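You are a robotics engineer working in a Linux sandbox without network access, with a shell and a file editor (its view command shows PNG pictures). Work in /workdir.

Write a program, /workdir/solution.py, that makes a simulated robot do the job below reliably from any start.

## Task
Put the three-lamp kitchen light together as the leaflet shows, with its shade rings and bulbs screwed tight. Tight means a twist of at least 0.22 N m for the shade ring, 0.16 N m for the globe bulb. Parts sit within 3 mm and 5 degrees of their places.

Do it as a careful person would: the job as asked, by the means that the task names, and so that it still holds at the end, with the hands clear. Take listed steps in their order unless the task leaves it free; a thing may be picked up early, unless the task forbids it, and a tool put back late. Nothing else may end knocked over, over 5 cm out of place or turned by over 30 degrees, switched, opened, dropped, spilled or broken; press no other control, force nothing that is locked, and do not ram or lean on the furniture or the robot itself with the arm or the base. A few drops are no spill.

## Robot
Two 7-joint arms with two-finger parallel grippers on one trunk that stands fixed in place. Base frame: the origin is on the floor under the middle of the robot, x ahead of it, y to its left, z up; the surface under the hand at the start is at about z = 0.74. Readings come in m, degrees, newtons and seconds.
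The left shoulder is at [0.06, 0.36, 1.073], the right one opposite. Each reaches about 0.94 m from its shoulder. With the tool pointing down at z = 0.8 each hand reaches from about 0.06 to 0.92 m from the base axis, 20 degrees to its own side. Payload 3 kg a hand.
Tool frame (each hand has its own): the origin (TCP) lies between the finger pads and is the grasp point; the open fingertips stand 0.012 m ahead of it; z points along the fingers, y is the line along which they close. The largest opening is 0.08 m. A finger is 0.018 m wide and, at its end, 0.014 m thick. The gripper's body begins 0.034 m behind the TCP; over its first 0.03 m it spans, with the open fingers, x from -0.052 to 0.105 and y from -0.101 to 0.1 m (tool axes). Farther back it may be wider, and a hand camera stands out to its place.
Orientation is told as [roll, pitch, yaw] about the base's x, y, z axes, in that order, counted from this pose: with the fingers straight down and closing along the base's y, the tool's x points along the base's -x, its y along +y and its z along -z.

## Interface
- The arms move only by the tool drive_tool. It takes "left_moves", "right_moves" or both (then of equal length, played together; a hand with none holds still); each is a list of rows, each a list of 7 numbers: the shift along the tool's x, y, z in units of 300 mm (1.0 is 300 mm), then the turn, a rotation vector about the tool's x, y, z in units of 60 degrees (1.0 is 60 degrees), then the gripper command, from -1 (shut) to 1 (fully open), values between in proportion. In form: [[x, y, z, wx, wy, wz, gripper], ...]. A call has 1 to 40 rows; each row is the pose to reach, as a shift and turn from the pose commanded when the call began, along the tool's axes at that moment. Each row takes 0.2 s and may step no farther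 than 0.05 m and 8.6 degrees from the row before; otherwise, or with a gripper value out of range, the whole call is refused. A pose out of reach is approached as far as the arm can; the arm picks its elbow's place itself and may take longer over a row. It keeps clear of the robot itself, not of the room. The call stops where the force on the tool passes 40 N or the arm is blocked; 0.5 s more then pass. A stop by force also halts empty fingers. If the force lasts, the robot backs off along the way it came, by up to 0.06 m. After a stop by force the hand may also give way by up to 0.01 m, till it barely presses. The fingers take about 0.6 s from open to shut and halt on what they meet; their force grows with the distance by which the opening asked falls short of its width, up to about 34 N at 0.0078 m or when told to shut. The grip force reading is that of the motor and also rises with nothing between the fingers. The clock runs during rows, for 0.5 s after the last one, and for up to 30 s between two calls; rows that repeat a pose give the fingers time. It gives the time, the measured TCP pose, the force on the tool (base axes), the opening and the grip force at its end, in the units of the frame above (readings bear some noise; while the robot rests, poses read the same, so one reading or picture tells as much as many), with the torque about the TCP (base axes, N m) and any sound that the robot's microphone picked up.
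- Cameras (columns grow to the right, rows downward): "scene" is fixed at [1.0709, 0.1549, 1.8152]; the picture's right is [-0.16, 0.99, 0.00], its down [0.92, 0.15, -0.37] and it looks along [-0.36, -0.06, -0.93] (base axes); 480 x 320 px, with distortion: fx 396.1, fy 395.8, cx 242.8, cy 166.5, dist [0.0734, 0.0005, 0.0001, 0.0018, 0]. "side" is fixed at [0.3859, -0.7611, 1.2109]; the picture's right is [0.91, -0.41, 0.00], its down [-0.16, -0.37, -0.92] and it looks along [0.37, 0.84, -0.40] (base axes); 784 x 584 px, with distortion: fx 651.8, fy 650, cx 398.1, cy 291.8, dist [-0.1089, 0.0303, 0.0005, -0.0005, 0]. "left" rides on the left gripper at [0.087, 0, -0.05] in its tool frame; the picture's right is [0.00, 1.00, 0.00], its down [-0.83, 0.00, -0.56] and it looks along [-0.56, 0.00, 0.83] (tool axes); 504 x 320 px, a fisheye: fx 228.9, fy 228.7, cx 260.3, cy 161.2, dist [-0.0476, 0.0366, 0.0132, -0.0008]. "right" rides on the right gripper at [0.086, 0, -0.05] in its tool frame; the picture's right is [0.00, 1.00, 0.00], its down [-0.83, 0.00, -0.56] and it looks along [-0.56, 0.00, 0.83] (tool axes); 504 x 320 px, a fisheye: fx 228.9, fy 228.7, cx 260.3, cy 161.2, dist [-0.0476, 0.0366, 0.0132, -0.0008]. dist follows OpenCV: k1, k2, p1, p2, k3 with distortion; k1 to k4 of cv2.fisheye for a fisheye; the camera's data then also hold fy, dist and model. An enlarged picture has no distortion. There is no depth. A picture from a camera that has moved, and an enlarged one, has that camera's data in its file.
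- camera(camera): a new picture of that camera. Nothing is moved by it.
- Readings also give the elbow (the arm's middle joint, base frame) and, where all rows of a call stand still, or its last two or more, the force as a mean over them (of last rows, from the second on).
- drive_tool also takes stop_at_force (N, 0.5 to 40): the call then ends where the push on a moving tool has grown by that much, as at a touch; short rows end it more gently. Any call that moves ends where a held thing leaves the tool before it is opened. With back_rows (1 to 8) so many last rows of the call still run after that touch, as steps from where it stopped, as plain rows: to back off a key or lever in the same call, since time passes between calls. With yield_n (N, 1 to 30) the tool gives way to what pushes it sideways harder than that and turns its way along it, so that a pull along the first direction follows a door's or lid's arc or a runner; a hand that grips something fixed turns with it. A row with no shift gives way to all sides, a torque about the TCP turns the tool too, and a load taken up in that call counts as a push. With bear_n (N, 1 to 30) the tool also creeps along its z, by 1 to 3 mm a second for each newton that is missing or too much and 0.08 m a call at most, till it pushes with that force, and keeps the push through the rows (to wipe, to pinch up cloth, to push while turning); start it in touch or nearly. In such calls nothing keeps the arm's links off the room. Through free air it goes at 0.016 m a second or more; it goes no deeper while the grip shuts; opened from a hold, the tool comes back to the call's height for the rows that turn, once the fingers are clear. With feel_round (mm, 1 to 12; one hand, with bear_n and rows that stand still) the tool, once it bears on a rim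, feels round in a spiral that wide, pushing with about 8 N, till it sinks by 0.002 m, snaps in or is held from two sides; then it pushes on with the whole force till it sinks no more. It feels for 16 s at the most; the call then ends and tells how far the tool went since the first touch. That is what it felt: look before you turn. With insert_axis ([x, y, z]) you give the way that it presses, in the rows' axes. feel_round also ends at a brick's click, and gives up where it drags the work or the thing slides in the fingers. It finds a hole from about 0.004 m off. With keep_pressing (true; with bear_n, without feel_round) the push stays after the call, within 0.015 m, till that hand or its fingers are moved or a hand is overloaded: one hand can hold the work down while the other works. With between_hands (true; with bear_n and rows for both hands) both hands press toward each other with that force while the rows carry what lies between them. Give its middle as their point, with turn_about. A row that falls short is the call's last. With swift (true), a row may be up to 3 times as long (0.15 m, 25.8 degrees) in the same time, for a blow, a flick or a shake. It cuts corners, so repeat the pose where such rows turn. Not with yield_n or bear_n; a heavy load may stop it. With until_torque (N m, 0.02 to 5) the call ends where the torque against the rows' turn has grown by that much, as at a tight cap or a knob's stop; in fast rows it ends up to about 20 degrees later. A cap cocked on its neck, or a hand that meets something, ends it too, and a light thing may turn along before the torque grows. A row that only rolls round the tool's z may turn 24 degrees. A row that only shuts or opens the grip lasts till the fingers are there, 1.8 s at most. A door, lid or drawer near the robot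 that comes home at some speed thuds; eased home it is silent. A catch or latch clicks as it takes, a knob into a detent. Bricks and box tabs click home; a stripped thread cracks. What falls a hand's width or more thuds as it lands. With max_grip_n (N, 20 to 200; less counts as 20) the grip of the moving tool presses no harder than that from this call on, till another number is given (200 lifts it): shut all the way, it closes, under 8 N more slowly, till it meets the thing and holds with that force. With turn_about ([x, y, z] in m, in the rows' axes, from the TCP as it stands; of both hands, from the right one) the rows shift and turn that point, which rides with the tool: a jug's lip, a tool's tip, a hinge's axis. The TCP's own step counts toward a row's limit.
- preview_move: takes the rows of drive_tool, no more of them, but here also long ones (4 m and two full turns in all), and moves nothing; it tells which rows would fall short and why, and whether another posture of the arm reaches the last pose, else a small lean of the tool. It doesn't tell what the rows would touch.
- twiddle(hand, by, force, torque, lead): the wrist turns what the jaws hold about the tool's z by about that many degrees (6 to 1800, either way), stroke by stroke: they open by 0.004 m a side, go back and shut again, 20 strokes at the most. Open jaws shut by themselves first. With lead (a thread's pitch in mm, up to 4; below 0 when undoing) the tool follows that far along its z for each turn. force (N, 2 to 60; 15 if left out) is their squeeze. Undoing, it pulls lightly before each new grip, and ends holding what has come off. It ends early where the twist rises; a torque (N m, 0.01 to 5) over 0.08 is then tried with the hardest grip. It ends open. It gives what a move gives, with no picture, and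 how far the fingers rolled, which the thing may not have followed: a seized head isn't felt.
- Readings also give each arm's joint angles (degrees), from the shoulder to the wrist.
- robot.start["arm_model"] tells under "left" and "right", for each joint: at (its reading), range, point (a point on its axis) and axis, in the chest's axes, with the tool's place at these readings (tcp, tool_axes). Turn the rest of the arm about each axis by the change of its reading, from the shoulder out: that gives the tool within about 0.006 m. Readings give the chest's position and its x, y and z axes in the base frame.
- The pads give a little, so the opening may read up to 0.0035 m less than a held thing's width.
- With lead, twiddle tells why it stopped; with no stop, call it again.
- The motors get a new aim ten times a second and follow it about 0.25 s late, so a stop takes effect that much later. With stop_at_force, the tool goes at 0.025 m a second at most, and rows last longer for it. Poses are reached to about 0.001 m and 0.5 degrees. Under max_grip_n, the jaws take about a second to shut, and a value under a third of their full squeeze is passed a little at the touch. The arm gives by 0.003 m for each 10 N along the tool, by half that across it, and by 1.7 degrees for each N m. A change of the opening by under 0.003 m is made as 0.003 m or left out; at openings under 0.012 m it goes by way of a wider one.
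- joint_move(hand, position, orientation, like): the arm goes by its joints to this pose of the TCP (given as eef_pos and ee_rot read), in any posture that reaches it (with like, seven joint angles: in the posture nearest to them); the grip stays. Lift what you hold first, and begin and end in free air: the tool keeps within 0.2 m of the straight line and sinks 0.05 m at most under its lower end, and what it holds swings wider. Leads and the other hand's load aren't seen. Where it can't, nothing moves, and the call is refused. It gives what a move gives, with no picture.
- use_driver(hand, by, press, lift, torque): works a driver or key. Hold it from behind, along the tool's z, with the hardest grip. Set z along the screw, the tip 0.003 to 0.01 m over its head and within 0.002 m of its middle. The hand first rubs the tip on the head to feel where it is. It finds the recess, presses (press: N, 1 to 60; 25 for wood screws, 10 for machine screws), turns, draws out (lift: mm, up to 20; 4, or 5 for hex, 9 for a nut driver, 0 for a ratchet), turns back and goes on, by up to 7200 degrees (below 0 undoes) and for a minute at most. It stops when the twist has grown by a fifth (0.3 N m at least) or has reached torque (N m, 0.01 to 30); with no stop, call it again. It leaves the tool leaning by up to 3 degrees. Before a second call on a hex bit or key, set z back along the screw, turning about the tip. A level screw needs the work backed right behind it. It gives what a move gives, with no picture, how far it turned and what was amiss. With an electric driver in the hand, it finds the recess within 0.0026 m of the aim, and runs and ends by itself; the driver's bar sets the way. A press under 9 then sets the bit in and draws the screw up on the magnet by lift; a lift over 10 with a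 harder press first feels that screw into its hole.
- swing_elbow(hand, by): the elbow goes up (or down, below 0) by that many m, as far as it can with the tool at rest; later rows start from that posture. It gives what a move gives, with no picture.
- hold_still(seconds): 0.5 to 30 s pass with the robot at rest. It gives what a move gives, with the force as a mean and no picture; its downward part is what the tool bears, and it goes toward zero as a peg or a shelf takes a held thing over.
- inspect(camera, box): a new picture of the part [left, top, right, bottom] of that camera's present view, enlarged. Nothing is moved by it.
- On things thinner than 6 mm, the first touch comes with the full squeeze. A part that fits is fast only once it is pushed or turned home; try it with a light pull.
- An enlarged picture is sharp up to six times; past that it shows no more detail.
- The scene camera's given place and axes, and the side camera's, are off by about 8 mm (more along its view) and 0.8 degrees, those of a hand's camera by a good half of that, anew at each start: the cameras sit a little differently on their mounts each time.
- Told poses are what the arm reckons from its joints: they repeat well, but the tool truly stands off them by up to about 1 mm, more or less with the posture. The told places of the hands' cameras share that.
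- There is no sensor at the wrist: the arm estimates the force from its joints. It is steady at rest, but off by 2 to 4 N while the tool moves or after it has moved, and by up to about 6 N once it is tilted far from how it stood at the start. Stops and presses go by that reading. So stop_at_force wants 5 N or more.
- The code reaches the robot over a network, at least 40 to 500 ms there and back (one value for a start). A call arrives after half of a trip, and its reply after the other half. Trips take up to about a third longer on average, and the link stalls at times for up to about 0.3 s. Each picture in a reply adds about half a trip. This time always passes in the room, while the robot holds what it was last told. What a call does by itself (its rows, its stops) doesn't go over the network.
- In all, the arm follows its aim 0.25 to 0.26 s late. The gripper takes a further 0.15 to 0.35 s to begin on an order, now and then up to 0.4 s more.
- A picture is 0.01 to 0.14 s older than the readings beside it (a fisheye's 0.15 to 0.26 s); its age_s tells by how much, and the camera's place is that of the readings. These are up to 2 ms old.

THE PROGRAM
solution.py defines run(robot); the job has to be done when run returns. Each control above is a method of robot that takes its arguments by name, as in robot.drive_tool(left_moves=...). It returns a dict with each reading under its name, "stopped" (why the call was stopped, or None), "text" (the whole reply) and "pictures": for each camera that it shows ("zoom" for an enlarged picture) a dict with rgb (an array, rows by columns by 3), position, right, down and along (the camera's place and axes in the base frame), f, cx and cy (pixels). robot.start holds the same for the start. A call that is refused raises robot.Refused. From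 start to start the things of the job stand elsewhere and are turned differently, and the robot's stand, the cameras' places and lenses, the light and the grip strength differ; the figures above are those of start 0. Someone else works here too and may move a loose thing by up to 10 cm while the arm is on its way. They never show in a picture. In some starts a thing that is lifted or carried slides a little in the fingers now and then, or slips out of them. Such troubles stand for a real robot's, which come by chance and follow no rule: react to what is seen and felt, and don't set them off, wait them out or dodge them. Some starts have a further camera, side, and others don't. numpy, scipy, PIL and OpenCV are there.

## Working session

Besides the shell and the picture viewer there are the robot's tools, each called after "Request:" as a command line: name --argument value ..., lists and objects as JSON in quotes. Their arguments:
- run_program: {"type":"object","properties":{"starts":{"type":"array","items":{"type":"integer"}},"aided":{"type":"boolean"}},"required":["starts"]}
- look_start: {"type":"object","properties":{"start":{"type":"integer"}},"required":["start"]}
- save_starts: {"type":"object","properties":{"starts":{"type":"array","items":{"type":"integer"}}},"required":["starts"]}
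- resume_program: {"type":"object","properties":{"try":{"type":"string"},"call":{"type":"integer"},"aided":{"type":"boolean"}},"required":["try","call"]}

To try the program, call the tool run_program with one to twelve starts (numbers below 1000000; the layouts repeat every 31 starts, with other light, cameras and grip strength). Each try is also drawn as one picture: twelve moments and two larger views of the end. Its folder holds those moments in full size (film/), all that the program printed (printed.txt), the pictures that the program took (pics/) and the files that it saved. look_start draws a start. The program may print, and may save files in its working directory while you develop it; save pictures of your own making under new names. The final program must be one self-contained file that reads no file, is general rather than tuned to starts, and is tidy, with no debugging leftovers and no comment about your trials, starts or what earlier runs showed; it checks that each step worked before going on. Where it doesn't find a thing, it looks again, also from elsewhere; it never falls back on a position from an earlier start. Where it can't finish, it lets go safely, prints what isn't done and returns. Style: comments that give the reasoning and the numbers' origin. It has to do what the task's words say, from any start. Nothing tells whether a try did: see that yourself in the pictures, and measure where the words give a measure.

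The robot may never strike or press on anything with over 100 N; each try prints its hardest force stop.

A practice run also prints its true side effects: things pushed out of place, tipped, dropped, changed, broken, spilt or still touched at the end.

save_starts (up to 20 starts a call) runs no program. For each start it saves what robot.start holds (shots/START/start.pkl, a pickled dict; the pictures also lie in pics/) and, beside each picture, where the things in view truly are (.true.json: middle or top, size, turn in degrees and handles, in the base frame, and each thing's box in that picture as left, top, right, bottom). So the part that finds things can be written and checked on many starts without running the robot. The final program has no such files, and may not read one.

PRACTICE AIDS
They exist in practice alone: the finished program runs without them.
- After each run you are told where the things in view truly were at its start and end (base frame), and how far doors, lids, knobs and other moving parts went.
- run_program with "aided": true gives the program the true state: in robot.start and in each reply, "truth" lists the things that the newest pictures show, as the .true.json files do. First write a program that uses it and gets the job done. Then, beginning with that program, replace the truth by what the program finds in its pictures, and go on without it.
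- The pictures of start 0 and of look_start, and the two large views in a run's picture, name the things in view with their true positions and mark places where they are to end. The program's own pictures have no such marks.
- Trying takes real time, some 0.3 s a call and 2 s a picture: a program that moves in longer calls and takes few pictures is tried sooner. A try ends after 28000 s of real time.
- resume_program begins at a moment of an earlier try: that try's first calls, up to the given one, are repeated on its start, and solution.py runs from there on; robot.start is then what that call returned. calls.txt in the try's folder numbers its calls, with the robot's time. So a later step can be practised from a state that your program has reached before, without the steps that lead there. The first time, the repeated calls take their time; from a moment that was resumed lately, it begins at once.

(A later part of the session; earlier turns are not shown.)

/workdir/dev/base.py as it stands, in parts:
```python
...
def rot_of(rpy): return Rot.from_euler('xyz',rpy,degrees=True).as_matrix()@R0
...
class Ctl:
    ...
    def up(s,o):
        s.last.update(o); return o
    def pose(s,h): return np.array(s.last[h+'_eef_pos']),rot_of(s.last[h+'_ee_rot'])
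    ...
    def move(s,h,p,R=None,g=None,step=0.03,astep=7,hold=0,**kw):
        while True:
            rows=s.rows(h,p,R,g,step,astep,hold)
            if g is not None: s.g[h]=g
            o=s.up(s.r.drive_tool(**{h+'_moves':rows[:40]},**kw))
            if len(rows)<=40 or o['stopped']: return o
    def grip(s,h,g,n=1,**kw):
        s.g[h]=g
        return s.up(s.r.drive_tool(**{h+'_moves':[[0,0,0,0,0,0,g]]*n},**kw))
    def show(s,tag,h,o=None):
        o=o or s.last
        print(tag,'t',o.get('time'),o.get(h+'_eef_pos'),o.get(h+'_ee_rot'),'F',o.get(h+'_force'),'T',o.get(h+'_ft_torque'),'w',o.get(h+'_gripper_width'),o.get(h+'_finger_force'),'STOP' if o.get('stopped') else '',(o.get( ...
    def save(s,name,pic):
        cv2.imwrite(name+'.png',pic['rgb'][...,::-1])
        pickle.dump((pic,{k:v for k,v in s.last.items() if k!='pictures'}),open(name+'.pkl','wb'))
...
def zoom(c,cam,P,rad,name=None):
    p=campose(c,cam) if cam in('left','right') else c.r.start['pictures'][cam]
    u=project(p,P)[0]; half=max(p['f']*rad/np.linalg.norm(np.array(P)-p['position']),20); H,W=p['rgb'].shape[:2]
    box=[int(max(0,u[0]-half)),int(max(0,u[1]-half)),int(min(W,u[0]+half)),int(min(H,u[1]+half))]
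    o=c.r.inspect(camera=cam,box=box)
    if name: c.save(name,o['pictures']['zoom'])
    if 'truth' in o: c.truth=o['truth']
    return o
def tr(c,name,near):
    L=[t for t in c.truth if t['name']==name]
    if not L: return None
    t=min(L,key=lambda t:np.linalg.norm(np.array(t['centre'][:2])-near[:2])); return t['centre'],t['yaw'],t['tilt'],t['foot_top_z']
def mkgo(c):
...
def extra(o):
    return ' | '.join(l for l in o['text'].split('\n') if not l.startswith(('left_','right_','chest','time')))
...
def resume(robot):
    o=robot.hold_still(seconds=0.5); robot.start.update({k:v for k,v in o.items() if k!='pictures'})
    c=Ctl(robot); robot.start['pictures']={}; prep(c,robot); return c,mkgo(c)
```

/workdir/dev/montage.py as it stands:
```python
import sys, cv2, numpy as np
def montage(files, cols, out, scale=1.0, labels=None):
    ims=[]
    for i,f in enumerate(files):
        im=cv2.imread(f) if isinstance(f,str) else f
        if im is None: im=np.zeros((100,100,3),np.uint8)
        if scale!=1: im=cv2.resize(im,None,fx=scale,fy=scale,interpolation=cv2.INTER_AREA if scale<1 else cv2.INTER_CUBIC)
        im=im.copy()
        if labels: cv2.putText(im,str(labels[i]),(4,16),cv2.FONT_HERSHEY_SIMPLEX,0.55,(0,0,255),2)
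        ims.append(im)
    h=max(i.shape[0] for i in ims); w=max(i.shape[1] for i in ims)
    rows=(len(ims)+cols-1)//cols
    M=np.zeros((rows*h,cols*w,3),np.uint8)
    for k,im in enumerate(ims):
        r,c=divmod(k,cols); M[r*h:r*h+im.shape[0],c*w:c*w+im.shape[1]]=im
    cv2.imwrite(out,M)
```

Request:
resume_program --try "006_start0" --call 130 --aided true

```text
start 0: the program ran to its end; ended at 378 s after 42 calls; force stops 0; side effects: pendant shade0 is still touched; picture: runs/008_start0/film.png
truly, at the start (base frame, m): three-lamp light bar middle [0.808, 0.13, 0.793], turned -97.0 degrees; brass sleeve middle [0.586, 0.347, 0.757], turned -84.0 degrees; barn shade middle [0.654, 0.502, 0.757], turned -98.0 degrees; brass sleeve middle [0.67, 0.304, 0.757], turned -80.0 degrees; barn shade middle [0.882, 0.467, 0.757], turned -100.0 degrees; brass sleeve middle [0.627, 0.211, 0.757], turned -104.0 degrees; barn shade middle [0.824, -0.265, 0.757], turned -90.0 degrees; shade ring middle [0.643, 0.09, 0.748], turned -109.0 degrees; globe bulb middle [0.683, -0.223, 0.783], turned -98.0 degrees; shade ring middle [0.658, 0.007, 0.748], turned -90.0 degrees; globe bulb middle [0.674, -0.287, 0.783], turned -98.0 degrees; shade ring middle [0.631, -0.099, 0.748], turned -108.0 degrees; globe bulb middle [0.665, -0.352, 0.783], turned -98.0 degrees; bulb holder card middle [0.674, -0.287, 0.752], turned -98.0 degrees
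truly, at the end (base frame, m): three-lamp light bar middle [0.775, 0.16, 0.793], turned -97.0 degrees; brass sleeve middle [0.586, 0.347, 0.757], turned -84.0 degrees; barn shade middle [0.773, 0.16, 0.846], turned -99.0 degrees; brass sleeve middle [0.67, 0.304, 0.757], turned -80.0 degrees; barn shade middle [0.882, 0.467, 0.757], turned -100.0 degrees; brass sleeve middle [0.776, 0.16, 0.811], turned -104.0 degrees; barn shade middle [0.824, -0.265, 0.757], turned -90.0 degrees; shade ring middle [0.643, 0.09, 0.748], turned -109.0 degrees; globe bulb middle [0.683, -0.223, 0.783], turned -98.0 degrees; shade ring middle [0.658, 0.007, 0.748], turned -90.0 degrees; globe bulb middle [0.674, -0.287, 0.783], turned -98.0 degrees; shade ring middle [0.775, 0.16, 0.839], turned 65.0 degrees; globe bulb middle [0.665, -0.352, 0.783], turned -98.0 degrees; leaflet middle [1.067, -0.031, 0.873], turned -99.0 degrees; bulb holder card middle [0.674, -0.287, 0.752], turned -98.0 degrees
75, 0.159, 0.85], -106.0, 0, [0.842, 0.858])
bear t 247.0 [0.7757, 0.1593, 0.8623] [0.1, 0.1, -0.1] F [-3.6, 0.9, 3.5] T [0.15, -0.11, -0.05] w 0.0514 32.7  
left joints allow a turn about the tool's z of: [250.0, -110.0]
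([0.775, 0.159, 0.85], -106.0, 0, [0.842, 0.858])
tw t 256.0 [0.7748, 0.1596, 0.8585] [-0.3, 0.1, -179.9] F [-0.4, 0.5, -0.2] T [0.08, -0.11, 0.07] w 0.0658 0.0  
fingers rolled: 180.0 | strokes: 2 -147.6
([0.775, 0.159, 0.848], 74.0, 0, [0.84, 0.856]) ([0.774, 0.159, 0.846], -100.0) ([0.775, 0.159, 0.793], -97.0)
tw t 273.8 [0.7755, 0.1591, 0.8569] [-0.3, 0.2, 180.0] F [-2.2, -0.7, 1.3] T [0.2, -0.25, -0.06] w 0.0658 0.0  
fingers rolled: 180.0 | strokes: 2 -148.8
([0.775, 0.159, 0.847], -106.0, 0, [0.839, 0.855]) ([0.774, 0.159, 0.846], -100.0) ([0.775, 0.159, 0.793], -97.0)
tw t 291.8 [0.7751, 0.159, 0.8554] [-0.1, 0.3, 179.9] F [-0.7, 0.5, -0.8] T [-0.03, 0.03, 0.14] w 0.0658 0.0  
fingers rolled: 180.0 | strokes: 2 -149.5
([0.775, 0.159, 0.845], 74.0, 0, [0.837, 0.853]) ([0.774, 0.159, 0.846], -100.0) ([0.775, 0.159, 0.793], -97.0)
tw t 309.6 [0.7753, 0.1597, 0.8538] [-0.4, 0.3, 179.6] F [-0.6, -1.3, -0.6] T [0.39, -0.06, 0.04] w 0.0658 0.1  
fingers rolled: 180.0 | strokes: 2 -150.2
([0.775, 0.159, 0.844], -106.0, 0, [0.836, 0.852]) ([0.773, 0.159, 0.846], -100.0) ([0.775, 0.159, 0.793], -97.0)
tw t 327.4 [0.7754, 0.1596, 0.8524] [0.0, 0.7, 179.8] F [-0.2, -1.4, 1.2] T [0.32, 0.02, 0.0] w 0.0658 0.1  
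fingers rolled: 180.0 | strokes: 2 -150.4
([0.775, 0.16, 0.842], 74.0, 0, [0.834, 0.85]) ([0.774, 0.16, 0.846], -100.0) ([0.775, 0.16, 0.793], -97.0)
tw t 345.6 [0.775, 0.1605, 0.8506] [0.0, 0.7, 179.4] F [-1.1, -1.4, 0.5] T [0.21, -0.12, -0.14] w 0.0658 0.0  
fingers rolled: 180.0 | strokes: 2 -150.9
([0.775, 0.16, 0.841], -106.0, 0, [0.833, 0.849]) ([0.774, 0.16, 0.846], -100.0) ([0.775, 0.16, 0.793], -97.0)
tw t 363.6 [0.7747, 0.1597, 0.8493] [0.6, 0.7, 179.3] F [-1.0, -0.8, -0.1] T [0.13, -0.04, 0.0] w 0.0658 0.1  
fingers rolled: 180.0 | strokes: 2 -151.4
([0.775, 0.16, 0.839], 74.0, 0, [0.831, 0.847]) ([0.773, 0.16, 0.846], -99.0) ([0.775, 0.16, 0.793], -97.0)
tw t 376.9 [0.775, 0.1596, 0.8494] [0.1, 0.6, 170.5] F [-0.5, -1.1, 0.6] T [0.13, 0.02, -0.03] w 0.0658 0.2 STOP the twist at the wrist rose to the torque asked for
fingers rolled: 2.0 | strokes: 2 | stopped: the twist at the wrist rose to the torque asked for -159.4
([0.775, 0.16, 0.839], 65.0, 0, [0.831, 0.847]) ([0.773, 0.16, 0.846], -99.0) ([0.775, 0.16, 0.793], -97.0)
```

```bash
cd /workdir; ls runs dev; head -8 runs/008_start0/printed.txt | cut -c1-250; tail -3 runs/008_start0/calls.txt; python3 - <<'E'
from dev.geo import *
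d='runs/008_start0/'
montage([d+f+'.png' for f in ('ring_over','ring_on','tw0','tw7')],4,'tmp/m2.png',0.8)
E
```

```text
dev:
base.py
cal1.py
geo.py
montage.py
reach.py
stats.py

runs:
003_start0
004_start0
005_start0
006_start0
007_start0
008_start0
SHORT [np.float64(0.583), np.float64(-0.162), 0.92] t 220.2 [0.5846, -0.1616, 0.9174] [0.2, -0.1, 0.2] F [-0.6, 0.7, 1.1] T [-0.11, -0.13, 0.07] w 0.0798 0.1  
left joints allow a turn about the tool's z of: [280.0, -70.0]
grip ring t 228.7 [0.5829, -0.1623, 0.7604] [0.4, 0.0, 0.0] F [-1.7, 0.3, 0.6] T [0.1, -0.05, -0.05] w 0.0522 34.0  
over t 239.1 [0.775, 0.1597, 0.879] [0.0, 0.1, -0.1] F [-0.4, -1.7, -0.2] T [0.44, -0.07, -0.01] w 0.0522 34.3  
([0.775, 0.16, 0.867], -109.0, 0, [0.858, 0.875])
down t 244.5 [0.7756, 0.1593, 0.8623] [0.0, 0.1, -0.1] F [-2.0, 0.6, 0.3] T [0.08, -0.15, -0.02] w 0.0514 32.9 STOP stopped in row 5 (left hand): the force on the tool changed by as much as was asked; the c
([0.775, 0.159, 0.85], -106.0, 0, [0.842, 0.858])
bear t 247.0 [0.7757, 0.1593, 0.8623] [0.1, 0.1, -0.1] F [-3.6, 0.9, 3.5] T [0.15, -0.11, -0.05] w 0.0514 32.7  
170 364.0 s inspect
171 376.9 s twiddle
172 377.3 s inspect
```

View /workdir/tmp/m2.png

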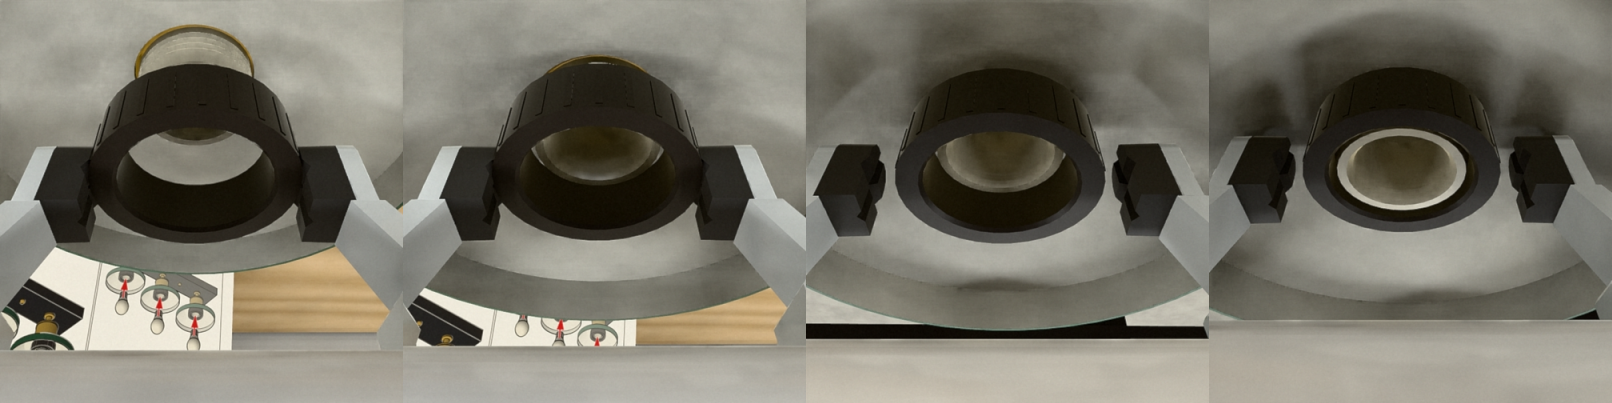

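```bash
cd /workdir
cat dev/base.py > solution.py; cat >> solution.py <<'E'
def run(robot):
    c,go=resume(robot); L='left'
    M=np.array([0.7754,0.1592,0.845])
    c.move(L,[M[0],M[1],0.852],rot_of([0,0,170]),g=0.65)
    for y in (90,10): c.move(L,[M[0],M[1],0.852],rot_of([0,0,y]),g=0.65,hold=2); c.show('free',L)
    for k in range(3):
        o=c.up(robot.drive_tool(left_moves=[[0,0,0,0,0,2/60,0.65]]*4)); print('free',o['left_ee_rot'][2],o['left_ft_torque'][2])
    c.grip(L,-1); c.show('grip',L)
    for k in range(26):
        d=1.5 if k<10 else 4
        o=c.up(robot.drive_tool(left_moves=[[0,0,0,0,0,d/60,-1]]*4)); c.truth=o['truth']
        print(o['left_ee_rot'][2],o['left_ft_torque'][2],o['left_force'][2],tr(c,'shade ring',M)[1],tr(c,'shade ring',M)[3],tr(c,'barn shade',M)[1],tr(c,'three-lamp light bar',M)[1],extra(o).split('|')[1:],o['stopped'])
    c.grip(L,1); go(L,[M[0],M[1],0.92])
E
```

```text
(no output)
```

Request:
resume_program --try "008_start0" --call 172 --aided true

```text
start 0: the program ran to its end; ended at 448 s after 41 calls; force stops 0; side effects: none; picture: runs/009_start0/film.png
truly, at the start (base frame, m): three-lamp light bar middle [0.808, 0.13, 0.793], turned -97.0 degrees; brass sleeve middle [0.586, 0.347, 0.757], turned -84.0 degrees; barn shade middle [0.654, 0.502, 0.757], turned -98.0 degrees; brass sleeve middle [0.67, 0.304, 0.757], turned -80.0 degrees; barn shade middle [0.882, 0.467, 0.757], turned -100.0 degrees; brass sleeve middle [0.627, 0.211, 0.757], turned -104.0 degrees; barn shade middle [0.824, -0.265, 0.757], turned -90.0 degrees; shade ring middle [0.643, 0.09, 0.748], turned -109.0 degrees; globe bulb middle [0.683, -0.223, 0.783], turned -98.0 degrees; shade ring middle [0.658, 0.007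, 0.748], turned -90.0 degrees; globe bulb middle [0.674, -0.287, 0.783], turned -98.0 degrees; shade ring middle [0.631, -0.099, 0.748], turned -108.0 degrees; globe bulb middle [0.665, -0.352, 0.783], turned -98.0 degrees; bulb holder card middle [0.674, -0.287, 0.752], turned -98.0 degrees
truly, at the end (base frame, m): three-lamp light bar middle [0.775, 0.181, 0.793], turned -96.0 degrees; brass sleeve middle [0.586, 0.347, 0.757], turned -84.0 degrees; barn shade middle [0.773, 0.181, 0.846], turned -98.0 degrees; brass sleeve middle [0.67, 0.304, 0.757], turned -80.0 degrees; barn shade middle [0.882, 0.467, 0.757], turned -100.0 degrees; brass sleeve middle [0.776, 0.181, 0.811], turned -103.0 degrees; barn shade middle [0.824, -0.265, 0.757], turned -90.0 degrees; shade ring middle [0.643, 0.09, 0.748], turned -109.0 degrees; globe bulb middle [0.683, -0.223, 0.783], turned -98.0 degrees; shade ring middle [0.658, 0.007, 0.748], turned -90.0 degrees; globe bulb middle [0.674, -0.287, 0.783], turned -98.0 degrees; shade ring middle [0.775, 0.181, 0.839], turned -90.0 degrees; globe bulb middle [0.665, -0.352, 0.783], turned -98.0 degrees; leaflet middle [1.067, -0.031, 0.873], turned -99.0 degrees; bulb holder card middle [0.674, -0.287, 0.752], turned -98.0 degrees
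1, 0.847] -100.0 -97.0 [] None
106.4 -0.04 0.2 -92.0 [0.831, 0.847] -100.0 -97.0 [] None
106.4 -0.12 -0.4 -92.0 [0.831, 0.847] -99.0 -97.0 [] None
106.4 -0.2 -0.1 -92.0 [0.831, 0.847] -99.0 -97.0 [] None
106.5 -0.09 -0.4 -91.0 [0.831, 0.847] -99.0 -96.0 [] None
106.5 -0.3 -1.2 -91.0 [0.831, 0.847] -99.0 -96.0 [] None
106.4 -0.16 -0.2 -91.0 [0.831, 0.847] -99.0 -96.0 [] None
106.6 -0.1 0.2 -91.0 [0.831, 0.847] -98.0 -96.0 [] None
106.6 -0.06 -0.2 -90.0 [0.831, 0.847] -98.0 -96.0 [] None
106.7 -0.08 -0.2 -90.0 [0.831, 0.847] -98.0 -96.0 [] None
106.7 -0.03 -0.2 -90.0 [0.831, 0.847] -98.0 -96.0 [" left joints allow a turn about the tool's z of: [0.0, -330.0]"] None
106.7 -0.33 -0.2 -90.0 [0.831, 0.847] -98.0 -96.0 [" left joints allow a turn about the tool's z of: [0.0, -330.0]"] None
106.7 -0.12 -0.1 -90.0 [0.831, 0.847] -98.0 -96.0 [" left joints allow a turn about the tool's z of: [0.0, -330.0]"] None
106.7 -0.26 -0.2 -90.0 [0.831, 0.847] -98.0 -96.0 [" left joints allow a turn about the tool's z of: [0.0, -330.0]"] None
106.7 -0.09 -0.2 -90.0 [0.831, 0.847] -98.0 -96.0 [" left joints allow a turn about the tool's z of: [0.0, -330.0]"] None
106.7 -0.2 -0.1 -90.0 [0.831, 0.847] -98.0 -96.0 [" left joints allow a turn about the tool's z of: [0.0, -330.0]"] None
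106.7 -0.17 -0.1 -90.0 [0.831, 0.847] -98.0 -96.0 [" left joints allow a turn about the tool's z of: [0.0, -330.0]"] None
106.7 -0.21 -0.1 -90.0 [0.831, 0.847] -98.0 -96.0 [" left joints allow a turn about the tool's z of: [0.0, -330.0]"] None
106.7 -0.29 -0.1 -90.0 [0.831, 0.847] -98.0 -96.0 [" left joints allow a turn about the tool's z of: [0.0, -330.0]"] None
106.7 -0.24 -0.1 -90.0 [0.831, 0.847] -98.0 -96.0 [" left joints allow a turn about the tool's z of: [0.0, -330.0]"] None
106.7 -0.28 -0.1 -90.0 [0.831, 0.847] -98.0 -96.0 [" left joints allow a turn about the tool's z of: [0.0, -330.0]"] None
106.7 -0.23 -0.2 -90.0 [0.831, 0.847] -98.0 -96.0 [" left joints allow a turn about the tool's z of: [0.0, -330.0]"] None
106.7 -0.12 -0.1 -90.0 [0.831, 0.847] -98.0 -96.0 [" left joints allow a turn about the tool's z of: [0.0, -330.0]"] None
106.7 -0.26 -0.2 -90.0 [0.831, 0.847] -98.0 -96.0 [" left joints allow a turn about the tool's z of: [0.0, -330.0]"] None
106.7 -0.19 -0.1 -90.0 [0.831, 0.847] -98.0 -96.0 [" left joints allow a turn about the tool's z of: [0.0, -330.0]"] None
106.7 -0.09 -0.1 -90.0 [0.831, 0.847] -98.0 -96.0 [" left joints allow a turn about the tool's z of: [0.0, -330.0]"] None
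```

```bash
cd /workdir; head -20 runs/009_start0/printed.txt | cut -c1-200
```

```text
free t 399.9 [0.7755, 0.1598, 0.8519] [0.1, 0.1, 107.7] F [-1.4, -0.4, -0.4] T [0.11, -0.07, 0.07] w 0.0655 0.1  
free t 401.0 [0.7751, 0.1593, 0.8522] [0.1, 0.1, 107.2] F [-1.5, 0.2, 0.1] T [0.07, -0.13, -0.09] w 0.0655 0.1  
free 107.2 -0.01
free 107.2 -0.01
free 107.2 -0.01
grip t 408.2 [0.7752, 0.1596, 0.8522] [0.1, 0.2, 107.0] F [1.2, -3.0, 0.1] T [0.12, 0.23, 0.03] w 0.0522 33.7  
106.8 -0.3 0.1 -92.0 [0.831, 0.847] -100.0 -97.0 [] None
106.4 -0.04 0.2 -92.0 [0.831, 0.847] -100.0 -97.0 [] None
106.4 -0.12 -0.4 -92.0 [0.831, 0.847] -99.0 -97.0 [] None
106.4 -0.2 -0.1 -92.0 [0.831, 0.847] -99.0 -97.0 [] None
106.5 -0.09 -0.4 -91.0 [0.831, 0.847] -99.0 -96.0 [] None
106.5 -0.3 -1.2 -91.0 [0.831, 0.847] -99.0 -96.0 [] None
106.4 -0.16 -0.2 -91.0 [0.831, 0.847] -99.0 -96.0 [] None
106.6 -0.1 0.2 -91.0 [0.831, 0.847] -98.0 -96.0 [] None
106.6 -0.06 -0.2 -90.0 [0.831, 0.847] -98.0 -96.0 [] None
106.7 -0.08 -0.2 -90.0 [0.831, 0.847] -98.0 -96.0 [] None
106.7 -0.03 -0.2 -90.0 [0.831, 0.847] -98.0 -96.0 [" left joints allow a turn about the tool's z of: [0.0, -330.0]"] None
106.7 -0.33 -0.2 -90.0 [0.831, 0.847] -98.0 -96.0 [" left joints allow a turn about the tool's z of: [0.0, -330.0]"] None
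106.7 -0.12 -0.1 -90.0 [0.831, 0.847] -98.0 -96.0 [" left joints allow a turn about the tool's z of: [0.0, -330.0]"] None
106.7 -0.26 -0.2 -90.0 [0.831, 0.847] -98.0 -96.0 [" left joints allow a turn about the tool's z of: [0.0, -330.0]"] None
```

```bash
cd /workdir; paste <(sed -n 150,172p runs/008_start0/calls.txt) <(sed -n 150,184p runs/009_start0/calls.txt) | cut -c1-80; tail -3 runs/009_start0/calls.txt; ls runs/009_start0/film
```

```text
150 239.7 s inspect	150 239.7 s inspect
151 241.0 s drive_tool	151 241.0 s drive_tool
152 242.5 s drive_tool	152 242.5 s drive_tool
153 244.5 s drive_tool	153 244.2 s drive_tool
154 244.9 s inspect	154 244.6 s inspect
155 247.0 s drive_tool	155 246.7 s drive_tool
156 247.4 s inspect	156 247.1 s inspect
157 256.0 s twiddle	157 255.7 s twiddle
158 256.4 s inspect	158 256.1 s inspect
159 273.8 s twiddle	159 273.5 s twiddle
160 274.1 s inspect	160 273.9 s inspect
161 291.8 s twiddle	161 291.2 s twiddle
162 292.2 s inspect	162 291.6 s inspect
163 309.6 s twiddle	163 309.0 s twiddle
164 310.0 s inspect	164 309.4 s inspect
165 327.4 s twiddle	165 327.1 s twiddle
166 327.8 s inspect	166 327.5 s inspect
167 345.6 s twiddle	167 345.3 s twiddle
168 346.1 s inspect	168 345.7 s inspect
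169 363.6 s twiddle	169 363.2 s twiddle
170 364.0 s inspect	170 363.6 s inspect
171 376.9 s twiddle	171 388.9 s twiddle
172 377.3 s inspect	172 389.4 s inspect
	173 391.0 s hold_still
	174 391.5 s camera
	175 392.1 s camera
	176 392.6 s camera
	177 393.2 s camera
	178 396.8 s drive_tool
	179 399.9 s drive_tool
	180 401.0 s drive_tool
	181 402.8 s drive_tool
	182 404.5 s drive_tool
	183 406.2 s drive_tool
	184 408.2 s drive_tool
211 444.7 s drive_tool
212 446.2 s drive_tool
213 447.6 s drive_tool
00_208s.png
01_220s.png
02_244s.png
03_273s.png
04_291s.png
05_309s.png
06_345s.png
07_364s.png
08_389s.png
09_393s.png
10_438s.png
11_448s.png
```

```bash
cd /workdir; cat >> dev/base.py <<'E'
def roll(c,h,deg,g,hold=1,per=15,dz=0,**kw):
    n=int(np.ceil(abs(deg)/per))
    return c.up(c.r.drive_tool(**{h+'_moves':[[0,0,dz*k/n/0.3,0,0,deg*k/n/60,g] for k in list(range(1,n+1))+[n]*hold]},**kw))
E
cat dev/base.py > solution.py; cat >> solution.py <<'E'
def run(robot):
    c,go=resume(robot); L='left'
    M=np.array([0.7754,0.1592,0.845])
    print(tr(c,'shade ring',M),c.last['left_joint angles'])
    c.move(L,[M[0],M[1],0.855],g=0.65)
    for rep in range(3):
        roll(c,L,c.last['left_joint angles'][6]-100,0.65); 
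        c.move(L,[M[0],M[1],0.853],rot_of([0,0,c.last['left_ee_rot'][2]]),g=0.65,hold=2)
        if rep==0:
            for k in range(4):
                o=roll(c,L,5,0.65,hold=3); print('free',o['left_ee_rot'][2],o['left_ft_torque'][2],end=';')
        c.grip(L,-1); c.show('\ngrip',L)
        for k in range(26):
            o=roll(c,L,10,-1,hold=3); c.truth=o['truth']
            print(o['left_ee_rot'][2],o['left_ft_torque'][2],o['left_force'][2],tr(c,'shade ring',M)[1],tr(c,'shade ring',M)[3][0],tr(c,'barn shade',M)[1],tr(c,'three-lamp light bar',M)[1],o.get('heard',''),o['stopped'] or '')
            if o['left_joint angles'][6]<-185 or abs(tr(c,'three-lamp light bar',M)[1]+97)>8 or o.get('heard'): break
        c.grip(L,0.65)
        if k<20: break
    c.grip(L,1); go(L,[M[0],M[1],0.92])
E
```

```text
(no output)
```

Request:
resume_program --try "008_start0" --call 168 --aided true

```text
start 0: the program ran to its end; ended at 531 s after 103 calls; force stops 0; side effects: none; picture: runs/010_start0/film.png
truly, at the start (base frame, m): three-lamp light bar middle [0.808, 0.13, 0.793], turned -97.0 degrees; brass sleeve middle [0.586, 0.347, 0.757], turned -84.0 degrees; barn shade middle [0.654, 0.502, 0.757], turned -98.0 degrees; brass sleeve middle [0.67, 0.304, 0.757], turned -80.0 degrees; barn shade middle [0.882, 0.467, 0.757], turned -100.0 degrees; brass sleeve middle [0.627, 0.211, 0.757], turned -104.0 degrees; barn shade middle [0.824, -0.265, 0.757], turned -90.0 degrees; shade ring middle [0.643, 0.09, 0.748], turned -109.0 degrees; globe bulb middle [0.683, -0.223, 0.783], turned -98.0 degrees; shade ring middle [0.658, 0.007, 0.748], turned -90.0 degrees; globe bulb middle [0.674, -0.287, 0.783], turned -98.0 degrees; shade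 ring middle [0.631, -0.099, 0.748], turned -108.0 degrees; globe bulb middle [0.665, -0.352, 0.783], turned -98.0 degrees; bulb holder card middle [0.674, -0.287, 0.752], turned -98.0 degrees
truly, at the end (base frame, m): three-lamp light bar middle [0.775, 0.16, 0.793], turned -99.0 degrees; brass sleeve middle [0.586, 0.347, 0.757], turned -84.0 degrees; barn shade middle [0.774, 0.16, 0.846], turned -108.0 degrees; brass sleeve middle [0.67, 0.304, 0.757], turned -80.0 degrees; barn shade middle [0.882, 0.467, 0.757], turned -100.0 degrees; brass sleeve middle [0.776, 0.16, 0.811], turned -110.0 degrees; barn shade middle [0.824, -0.265, 0.757], turned -90.0 degrees; shade ring middle [0.643, 0.09, 0.748], turned -109.0 degrees; globe bulb middle [0.683, -0.223, 0.783], turned -98.0 degrees; shade ring middle [0.658, 0.007, 0.748], turned -90.0 degrees; globe bulb middle [0.674, -0.287, 0.783], turned -98.0 degrees; shade ring middle [0.775, 0.16, 0.839], turned 56.0 degrees; globe bulb middle [0.665, -0.352, 0.783], turned -98.0 degrees; leaflet middle [1.067, -0.031, 0.873], turned -99.0 degrees; bulb holder card middle [0.674, -0.287, 0.752], turned -98.0 degrees
.1 62.0 0.831 -102.0 -98.0  
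161.7 0.63 -0.7 61.0 0.831 -102.0 -98.0  
150.9 0.35 -0.5 61.0 0.831 -102.0 -98.0  

grip t 422.4 [0.7747, 0.1598, 0.8531] [0.0, 0.1, 69.0] F [-1.0, -0.4, -0.2] T [-0.18, -0.21, 0.21] w 0.0525 33.8  
59.2 0.29 -1.5 61.0 0.831 -102.0 -98.0  
48.8 -0.14 0.6 61.0 0.831 -102.0 -98.0  
39.9 0.47 0.0 61.0 0.831 -103.0 -98.0  
29.4 0.0 0.3 60.0 0.831 -103.0 -98.0  
18.6 -0.18 -0.5 60.0 0.831 -103.0 -98.0  
10.1 0.46 1.2 60.0 0.831 -103.0 -98.0  
-0.5 0.24 1.1 60.0 0.831 -103.0 -98.0  
-11.5 -0.21 0.8 60.0 0.831 -103.0 -98.0  
-19.9 0.78 0.0 60.0 0.831 -103.0 -98.0  
-30.8 0.36 -0.9 60.0 0.831 -103.0 -98.0  
-41.1 -0.17 -0.5 60.0 0.831 -103.0 -98.0  
-49.8 0.66 -0.7 60.0 0.831 -104.0 -98.0  
-60.4 0.31 1.4 60.0 0.831 -104.0 -98.0  
-71.0 -0.22 0.2 60.0 0.831 -104.0 -98.0  
-79.8 0.71 0.3 59.0 0.831 -104.0 -98.0  
-90.4 0.32 2.0 59.0 0.831 -104.0 -98.0  
-101.0 -0.02 2.4 59.0 0.831 -104.0 -98.0  
-109.6 0.78 -1.2 59.0 0.831 -104.0 -98.0  
-120.5 0.57 0.9 59.0 0.831 -104.0 -98.0  
-131.2 0.15 -0.3 59.0 0.831 -104.0 -98.0  
-140.0 0.8 -0.3 59.0 0.831 -105.0 -98.0  
-150.3 0.32 -0.8 58.0 0.831 -105.0 -98.0  
-160.8 0.11 0.3 58.0 0.831 -105.0 -98.0  
-169.9 0.77 0.5 58.0 0.831 -105.0 -99.0  
179.4 0.31 -0.3 58.0 0.831 -105.0 -99.0  
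168.9 0.15 -1.2 58.0 0.831 -105.0 -99.0  

grip t 477.6 [0.7751, 0.1594, 0.8527] [0.1, -0.1, 70.3] F [-0.3, -0.6, 1.2] T [0.31, 0.31, 0.19] w 0.0518 34.2  
60.8 0.54 -0.6 58.0 0.831 -105.0 -99.0  
50.6 0.1 -0.1 58.0 0.831 -105.0 -99.0  
41.0 0.75 0.1 57.0 0.831 -106.0 -99.0  
30.7 0.26 -1.0 57.0 0.831 -106.0 -99.0  
20.5 0.09 -0.7 57.0 0.831 -106.0 -99.0  
11.1 0.6 1.3 57.0 0.831 -106.0 -99.0  
0.5 0.44 -1.0 57.0 0.831 -106.0 -99.0  
-9.8 0.17 -1.0 57.0 0.831 -106.0 -99.0  
-18.9 0.74 2.4 57.0 0.831 -106.0 -99.0  
-29.1 0.52 0.2 57.0 0.831 -106.0 -99.0  
-39.7 0.03 -0.5 57.0 0.831 -106.0 -99.0  
-49.0 0.83 -1.0 57.0 0.831 -106.0 -99.0  
-59.1 0.13 0.5 57.0 0.831 -106.0 -99.0  
-69.7 -0.21 -0.2 57.0 0.831 -107.0 -99.0  
-79.1 0.33 0.9 57.0 0.831 -107.0 -99.0  
-89.0 0.33 1.6 57.0 0.831 -107.0 -99.0  
-99.5 0.25 0.2 57.0 0.831 -107.0 -99.0  
-109.0 0.52 1.0 56.0 0.831 -107.0 -99.0  
-118.9 0.6 -0.5 56.0 0.831 -107.0 -99.0  
-129.4 0.29 0.2 56.0 0.831 -107.0 -99.0  
-139.0 0.24 0.6 56.0 0.831 -107.0 -99.0  
-149.1 0.39 0.4 56.0 0.831 -107.0 -99.0  
-159.7 0.14 -1.8 56.0 0.831 -107.0 -99.0  
-169.4 0.47 1.3 56.0 0.831 -107.0 -99.0  
-179.0 0.6 -0.6 56.0 0.831 -108.0 -99.0  
170.4 -0.06 1.6 56.0 0.831 -108.0 -99.0
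```

```bash
cd /workdir; cat runs/010_start0/printed.txt | cut -c1-150 | tr '\n' '|' | head -c 3500
```

```text
([0.776, 0.159, 0.841], -105.0, 0, [0.833, 0.849]) [-5.3, 54.2, 29.9, 75.3, -28.9, 57.2, -150.6]|free 65.5 -0.04;free 60.7 -0.01;free 55.6 0.01;free 50.6 -0.05;|grip t 366.6 [0.7758, 0.1595, 0.8531] [-0.2, 0.1, 50.6] F [-0.8, -1.0, 0.3] T [0.26, -0.09, -0.04] w 0.0528 33.5  |40.3 0.07 0.4 -116.0 0.833 -100.0 -97.0  |30.2 0.09 0.6 -126.0 0.833 -100.0 -97.0  |20.2 -0.03 0.8 -136.0 0.833 -100.0 -97.0  |10.4 -0.05 -0.5 -146.0 0.833 -100.0 -97.0  |0.2 -0.01 0.6 -156.0 0.833 -100.0 -97.0  |-9.8 0.02 0.6 -166.0 0.832 -100.0 -97.0  |-19.6 0.06 0.7 -176.0 0.832 -100.0 -97.0  |-29.7 -0.01 -0.3 174.0 0.832 -100.0 -97.0  |-39.7 0.07 0.5 164.0 0.832 -100.0 -97.0  |-49.5 0.0 0.2 154.0 0.832 -100.0 -97.0  |-59.3 0.12 -0.6 144.0 0.832 -100.0 -97.0  |-69.4 0.11 -0.4 134.0 0.832 -100.0 -97.0  |-79.6 0.04 -0.9 124.0 0.832 -100.0 -97.0  |-89.4 0.05 1.3 114.0 0.832 -100.0 -97.0  |-99.8 0.0 0.2 103.0 0.832 -100.0 -97.0  |-109.8 -0.15 0.8 93.0 0.832 -100.0 -97.0  |-119.9 0.0 0.0 83.0 0.832 -100.0 -97.0  |-129.5 0.05 -0.8 73.0 0.831 -100.0 -97.0  |-138.6 0.53 -1.7 65.0 0.831 -100.0 -97.0  |-149.2 0.09 0.8 65.0 0.831 -100.0 -97.0  |-159.5 0.17 -0.6 65.0 0.831 -100.0 -97.0  |-168.3 0.69 -0.4 62.0 0.831 -102.0 -98.0  |-178.7 0.29 -0.9 62.0 0.831 -102.0 -98.0  |170.4 0.02 0.1 62.0 0.831 -102.0 -98.0  |161.7 0.63 -0.7 61.0 0.831 -102.0 -98.0  |150.9 0.35 -0.5 61.0 0.831 -102.0 -98.0  ||grip t 422.4 [0.7747, 0.1598, 0.8531] [0.0, 0.1, 69.0] F [-1.0, -0.4, -0.2] T [-0.18, -0.21, 0.21] w 0.0525 33.8  |59.2 0.29 -1.5 61.0 0.831 -102.0 -98.0  |48.8 -0.14 0.6 61.0 0.831 -102.0 -98.0  |39.9 0.47 0.0 61.0 0.831 -103.0 -98.0  |29.4 0.0 0.3 60.0 0.831 -103.0 -98.0  |18.6 -0.18 -0.5 60.0 0.831 -103.0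 -98.0  |10.1 0.46 1.2 60.0 0.831 -103.0 -98.0  |-0.5 0.24 1.1 60.0 0.831 -103.0 -98.0  |-11.5 -0.21 0.8 60.0 0.831 -103.0 -98.0  |-19.9 0.78 0.0 60.0 0.831 -103.0 -98.0  |-30.8 0.36 -0.9 60.0 0.831 -103.0 -98.0  |-41.1 -0.17 -0.5 60.0 0.831 -103.0 -98.0  |-49.8 0.66 -0.7 60.0 0.831 -104.0 -98.0  |-60.4 0.31 1.4 60.0 0.831 -104.0 -98.0  |-71.0 -0.22 0.2 60.0 0.831 -104.0 -98.0  |-79.8 0.71 0.3 59.0 0.831 -104.0 -98.0  |-90.4 0.32 2.0 59.0 0.831 -104.0 -98.0  |-101.0 -0.02 2.4 59.0 0.831 -104.0 -98.0  |-109.6 0.78 -1.2 59.0 0.831 -104.0 -98.0  |-120.5 0.57 0.9 59.0 0.831 -104.0 -98.0  |-131.2 0.15 -0.3 59.0 0.831 -104.0 -98.0  |-140.0 0.8 -0.3 59.0 0.831 -105.0 -98.0  |-150.3 0.32 -0.8 58.0 0.831 -105.0 -98.0  |-160.8 0.11 0.3 58.0 0.831 -105.0 -98.0  |-169.9 0.77 0.5 58.0 0.831 -105.0 -99.0  |179.4 0.31 -0.3 58.0 0.831 -105.0 -99.0  |168.9 0.15 -1.2 58.0 0.831 -105.0 -99.0  ||grip t 477.6 [0.7751, 0.1594, 0.8527] [0.1, -0.1, 70.3] F [-0.3, -0.6, 1.2] T [0.31, 0.31, 0.19] w 0.0518 34.2  |60.8 0.54 -0.6 58.0 0.831 -105.0 -99.0  |50.6 0.1 -0.1 58.0 0.831 -105.0 -99.0  |41.0 0.75 0.1 57.0 0.831 -106.0 -99.0  |30.7 0.26 -1.0 57.0 0.831 -106.0 -99.0  |20.5 0.09 -0.7 57.0 0.831 -106.0 -99.0  |11.1 0.6 1.3 57.0 0.831 -106.0 -99.0  |0.5 0.44 -1.0 57.0 0.831 -106.0 -99.0  |-9.8 0.17 -1.0 57.0 0.831 -106.0 -99.0  |-18.9 0.74 2.4 57.0 0.831 -106.0 -99.0  |-29.1 0.52 0.2 57.0 0.831 -106.0 -99.0  |-39.7 0.03 -0.5 57.0 0.831 -106.0 -99.0  |-49.0 0.83 -1.0 57.0 0.831 -106.0 -99.0  |-59.1 0.13 0.5 57.0 0.831 -106.0 -99.0  |-69.7 -0.21 -0.2 57.0 0.831 -107.0 -99.0  |-79.1 0.33 0.9 57.0 0.831 -107.0 -99.0  |-89.0 0.33 1.6 57.0 0.831 -107.0 -99.0  |-99.5 0.25 0.2 57.0 0.831 -107.0 -99.0  |-109.0 0.52 1.0 56.0 0.831 -107.0 -99.0  |-118.9 0.6 -0.5 56.0 0.831 -107.0 -99.0  |-129.4 0.29 0.2 56.0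 0.831 -1
```

```bash
cd /workdir
cat dev/base.py > solution.py; cat >> solution.py <<'E'
def run(robot):
    t0=time.time()
    c=Ctl(robot); go=mkgo(c); c.truth=robot.start['truth']; H='right'; D=rot_of([0,0,0]); Y=rot_of([0,0,90])
    go('left',[0.45,0.5,1.05],D,step=0.048)
    go(H,[0.45,-0.5,1.05],D,step=0.048)
    o=robot.camera(camera='scene'); c.save('scene',o['pictures']['scene']); c.truth=o['truth']
    b=tr(c,'three-lamp light bar',np.array([.8,.1])); a=np.radians(b[1]); M=np.array([b[0][0]+.165*np.cos(a),b[0][1]+.165*np.sin(a),.845])
    B=np.array(tr(c,'globe bulb',np.array([.65,-.5]))[0]); cy=tr(c,'bulb holder card',B)[1]; Y=rot_of([0,0,cy+180])
    go(H,[M[0],M[1],0.93],Y,step=0.048,astep=8.4); go(H,[M[0],M[1],0.89],Y); zoom(c,H,M,0.035,'sock')
    go(H,[B[0],B[1],0.89],Y,step=0.048); go(H,[B[0],B[1],0.85],Y); zoom(c,H,B,0.05,'bulb'); B2=np.array(tr(c,'globe bulb',B)[0]); print(B,B2); B=B2
    go(H,[B[0],B[1],0.85],Y); go(H,[B[0],B[1],0.7975],Y,step=0.02); c.grip(H,-1); c.show('grip',H); zoom(c,H,B,0.05,'bulb_grip')
    go(H,[B[0],B[1],0.925],Y); go(H,[M[0],M[1],0.925],Y,step=0.04); go(H,[M[0],M[1],0.91],Y); zoom(c,H,M+[0,0,0.04],0.05,'bulb_over'); c.show('over',H); t=tr(c,'globe bulb',M); print(t,M)
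    if c.last['right_gripper_width']<0.03: return
    zoom(c,'side',M+[0,0,0.04],0.05,'bulb_side')
    o=c.move(H,[M[0],M[1],0.86],Y,step=0.005,stop_at_force=5); c.show('down',H); zoom(c,H,M+[0,0,0.03],0.05,'bulb_on'); print(tr(c,'globe bulb',M))
    p=c.pose(H)[0]; c.grip(H,0.7); zoom(c,H,M+[0,0,0.03],0.05,'bulb_free'); print('free',tr(c,'globe bulb',M))
    c.grip(H,-1); go(H,p+[0,0,0.02]); zoom(c,H,M+[0,0,0.03],0.05); print('relift',tr(c,'globe bulb',M))
    o=c.move(H,[M[0],M[1],0.86],Y,step=0.005,stop_at_force=5); c.show('down',H)
    for k in range(7):
        c.grip(H,0.6); roll(c,H,-170-c.last['right_joint angles'][6],0.6,per=24,hold=0); c.grip(H,-1)
        o=roll(c,H,270,-1,per=20,dz=0.003*270/360,until_torque=0.3); c.truth=o['truth']; c.show('tw',H); print(tr(c,'globe bulb',M),o.get('heard'))
        if o['stopped']: break
    c.grip(H,0.6); roll(c,H,-60-c.last['right_joint angles'][6],0.6,per=24,hold=0); c.grip(H,-1)
    for k in range(8):
        o=roll(c,H,3,-1,hold=2); c.truth=o['truth']; print(o['right_ee_rot'][2],o['right_ft_torque'][2],tr(c,'globe bulb',M)[1],tr(c,'three-lamp light bar',M)[1],o.get('heard',''),end=' | ')
    c.grip(H,1); go(H,[M[0],M[1],0.94]); zoom(c,H,M+[0,0,0.03],0.05,'bulb_done'); print(tr(c,'globe bulb',M),'real',time.time()-t0)
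E
```

```text
(no output)
```

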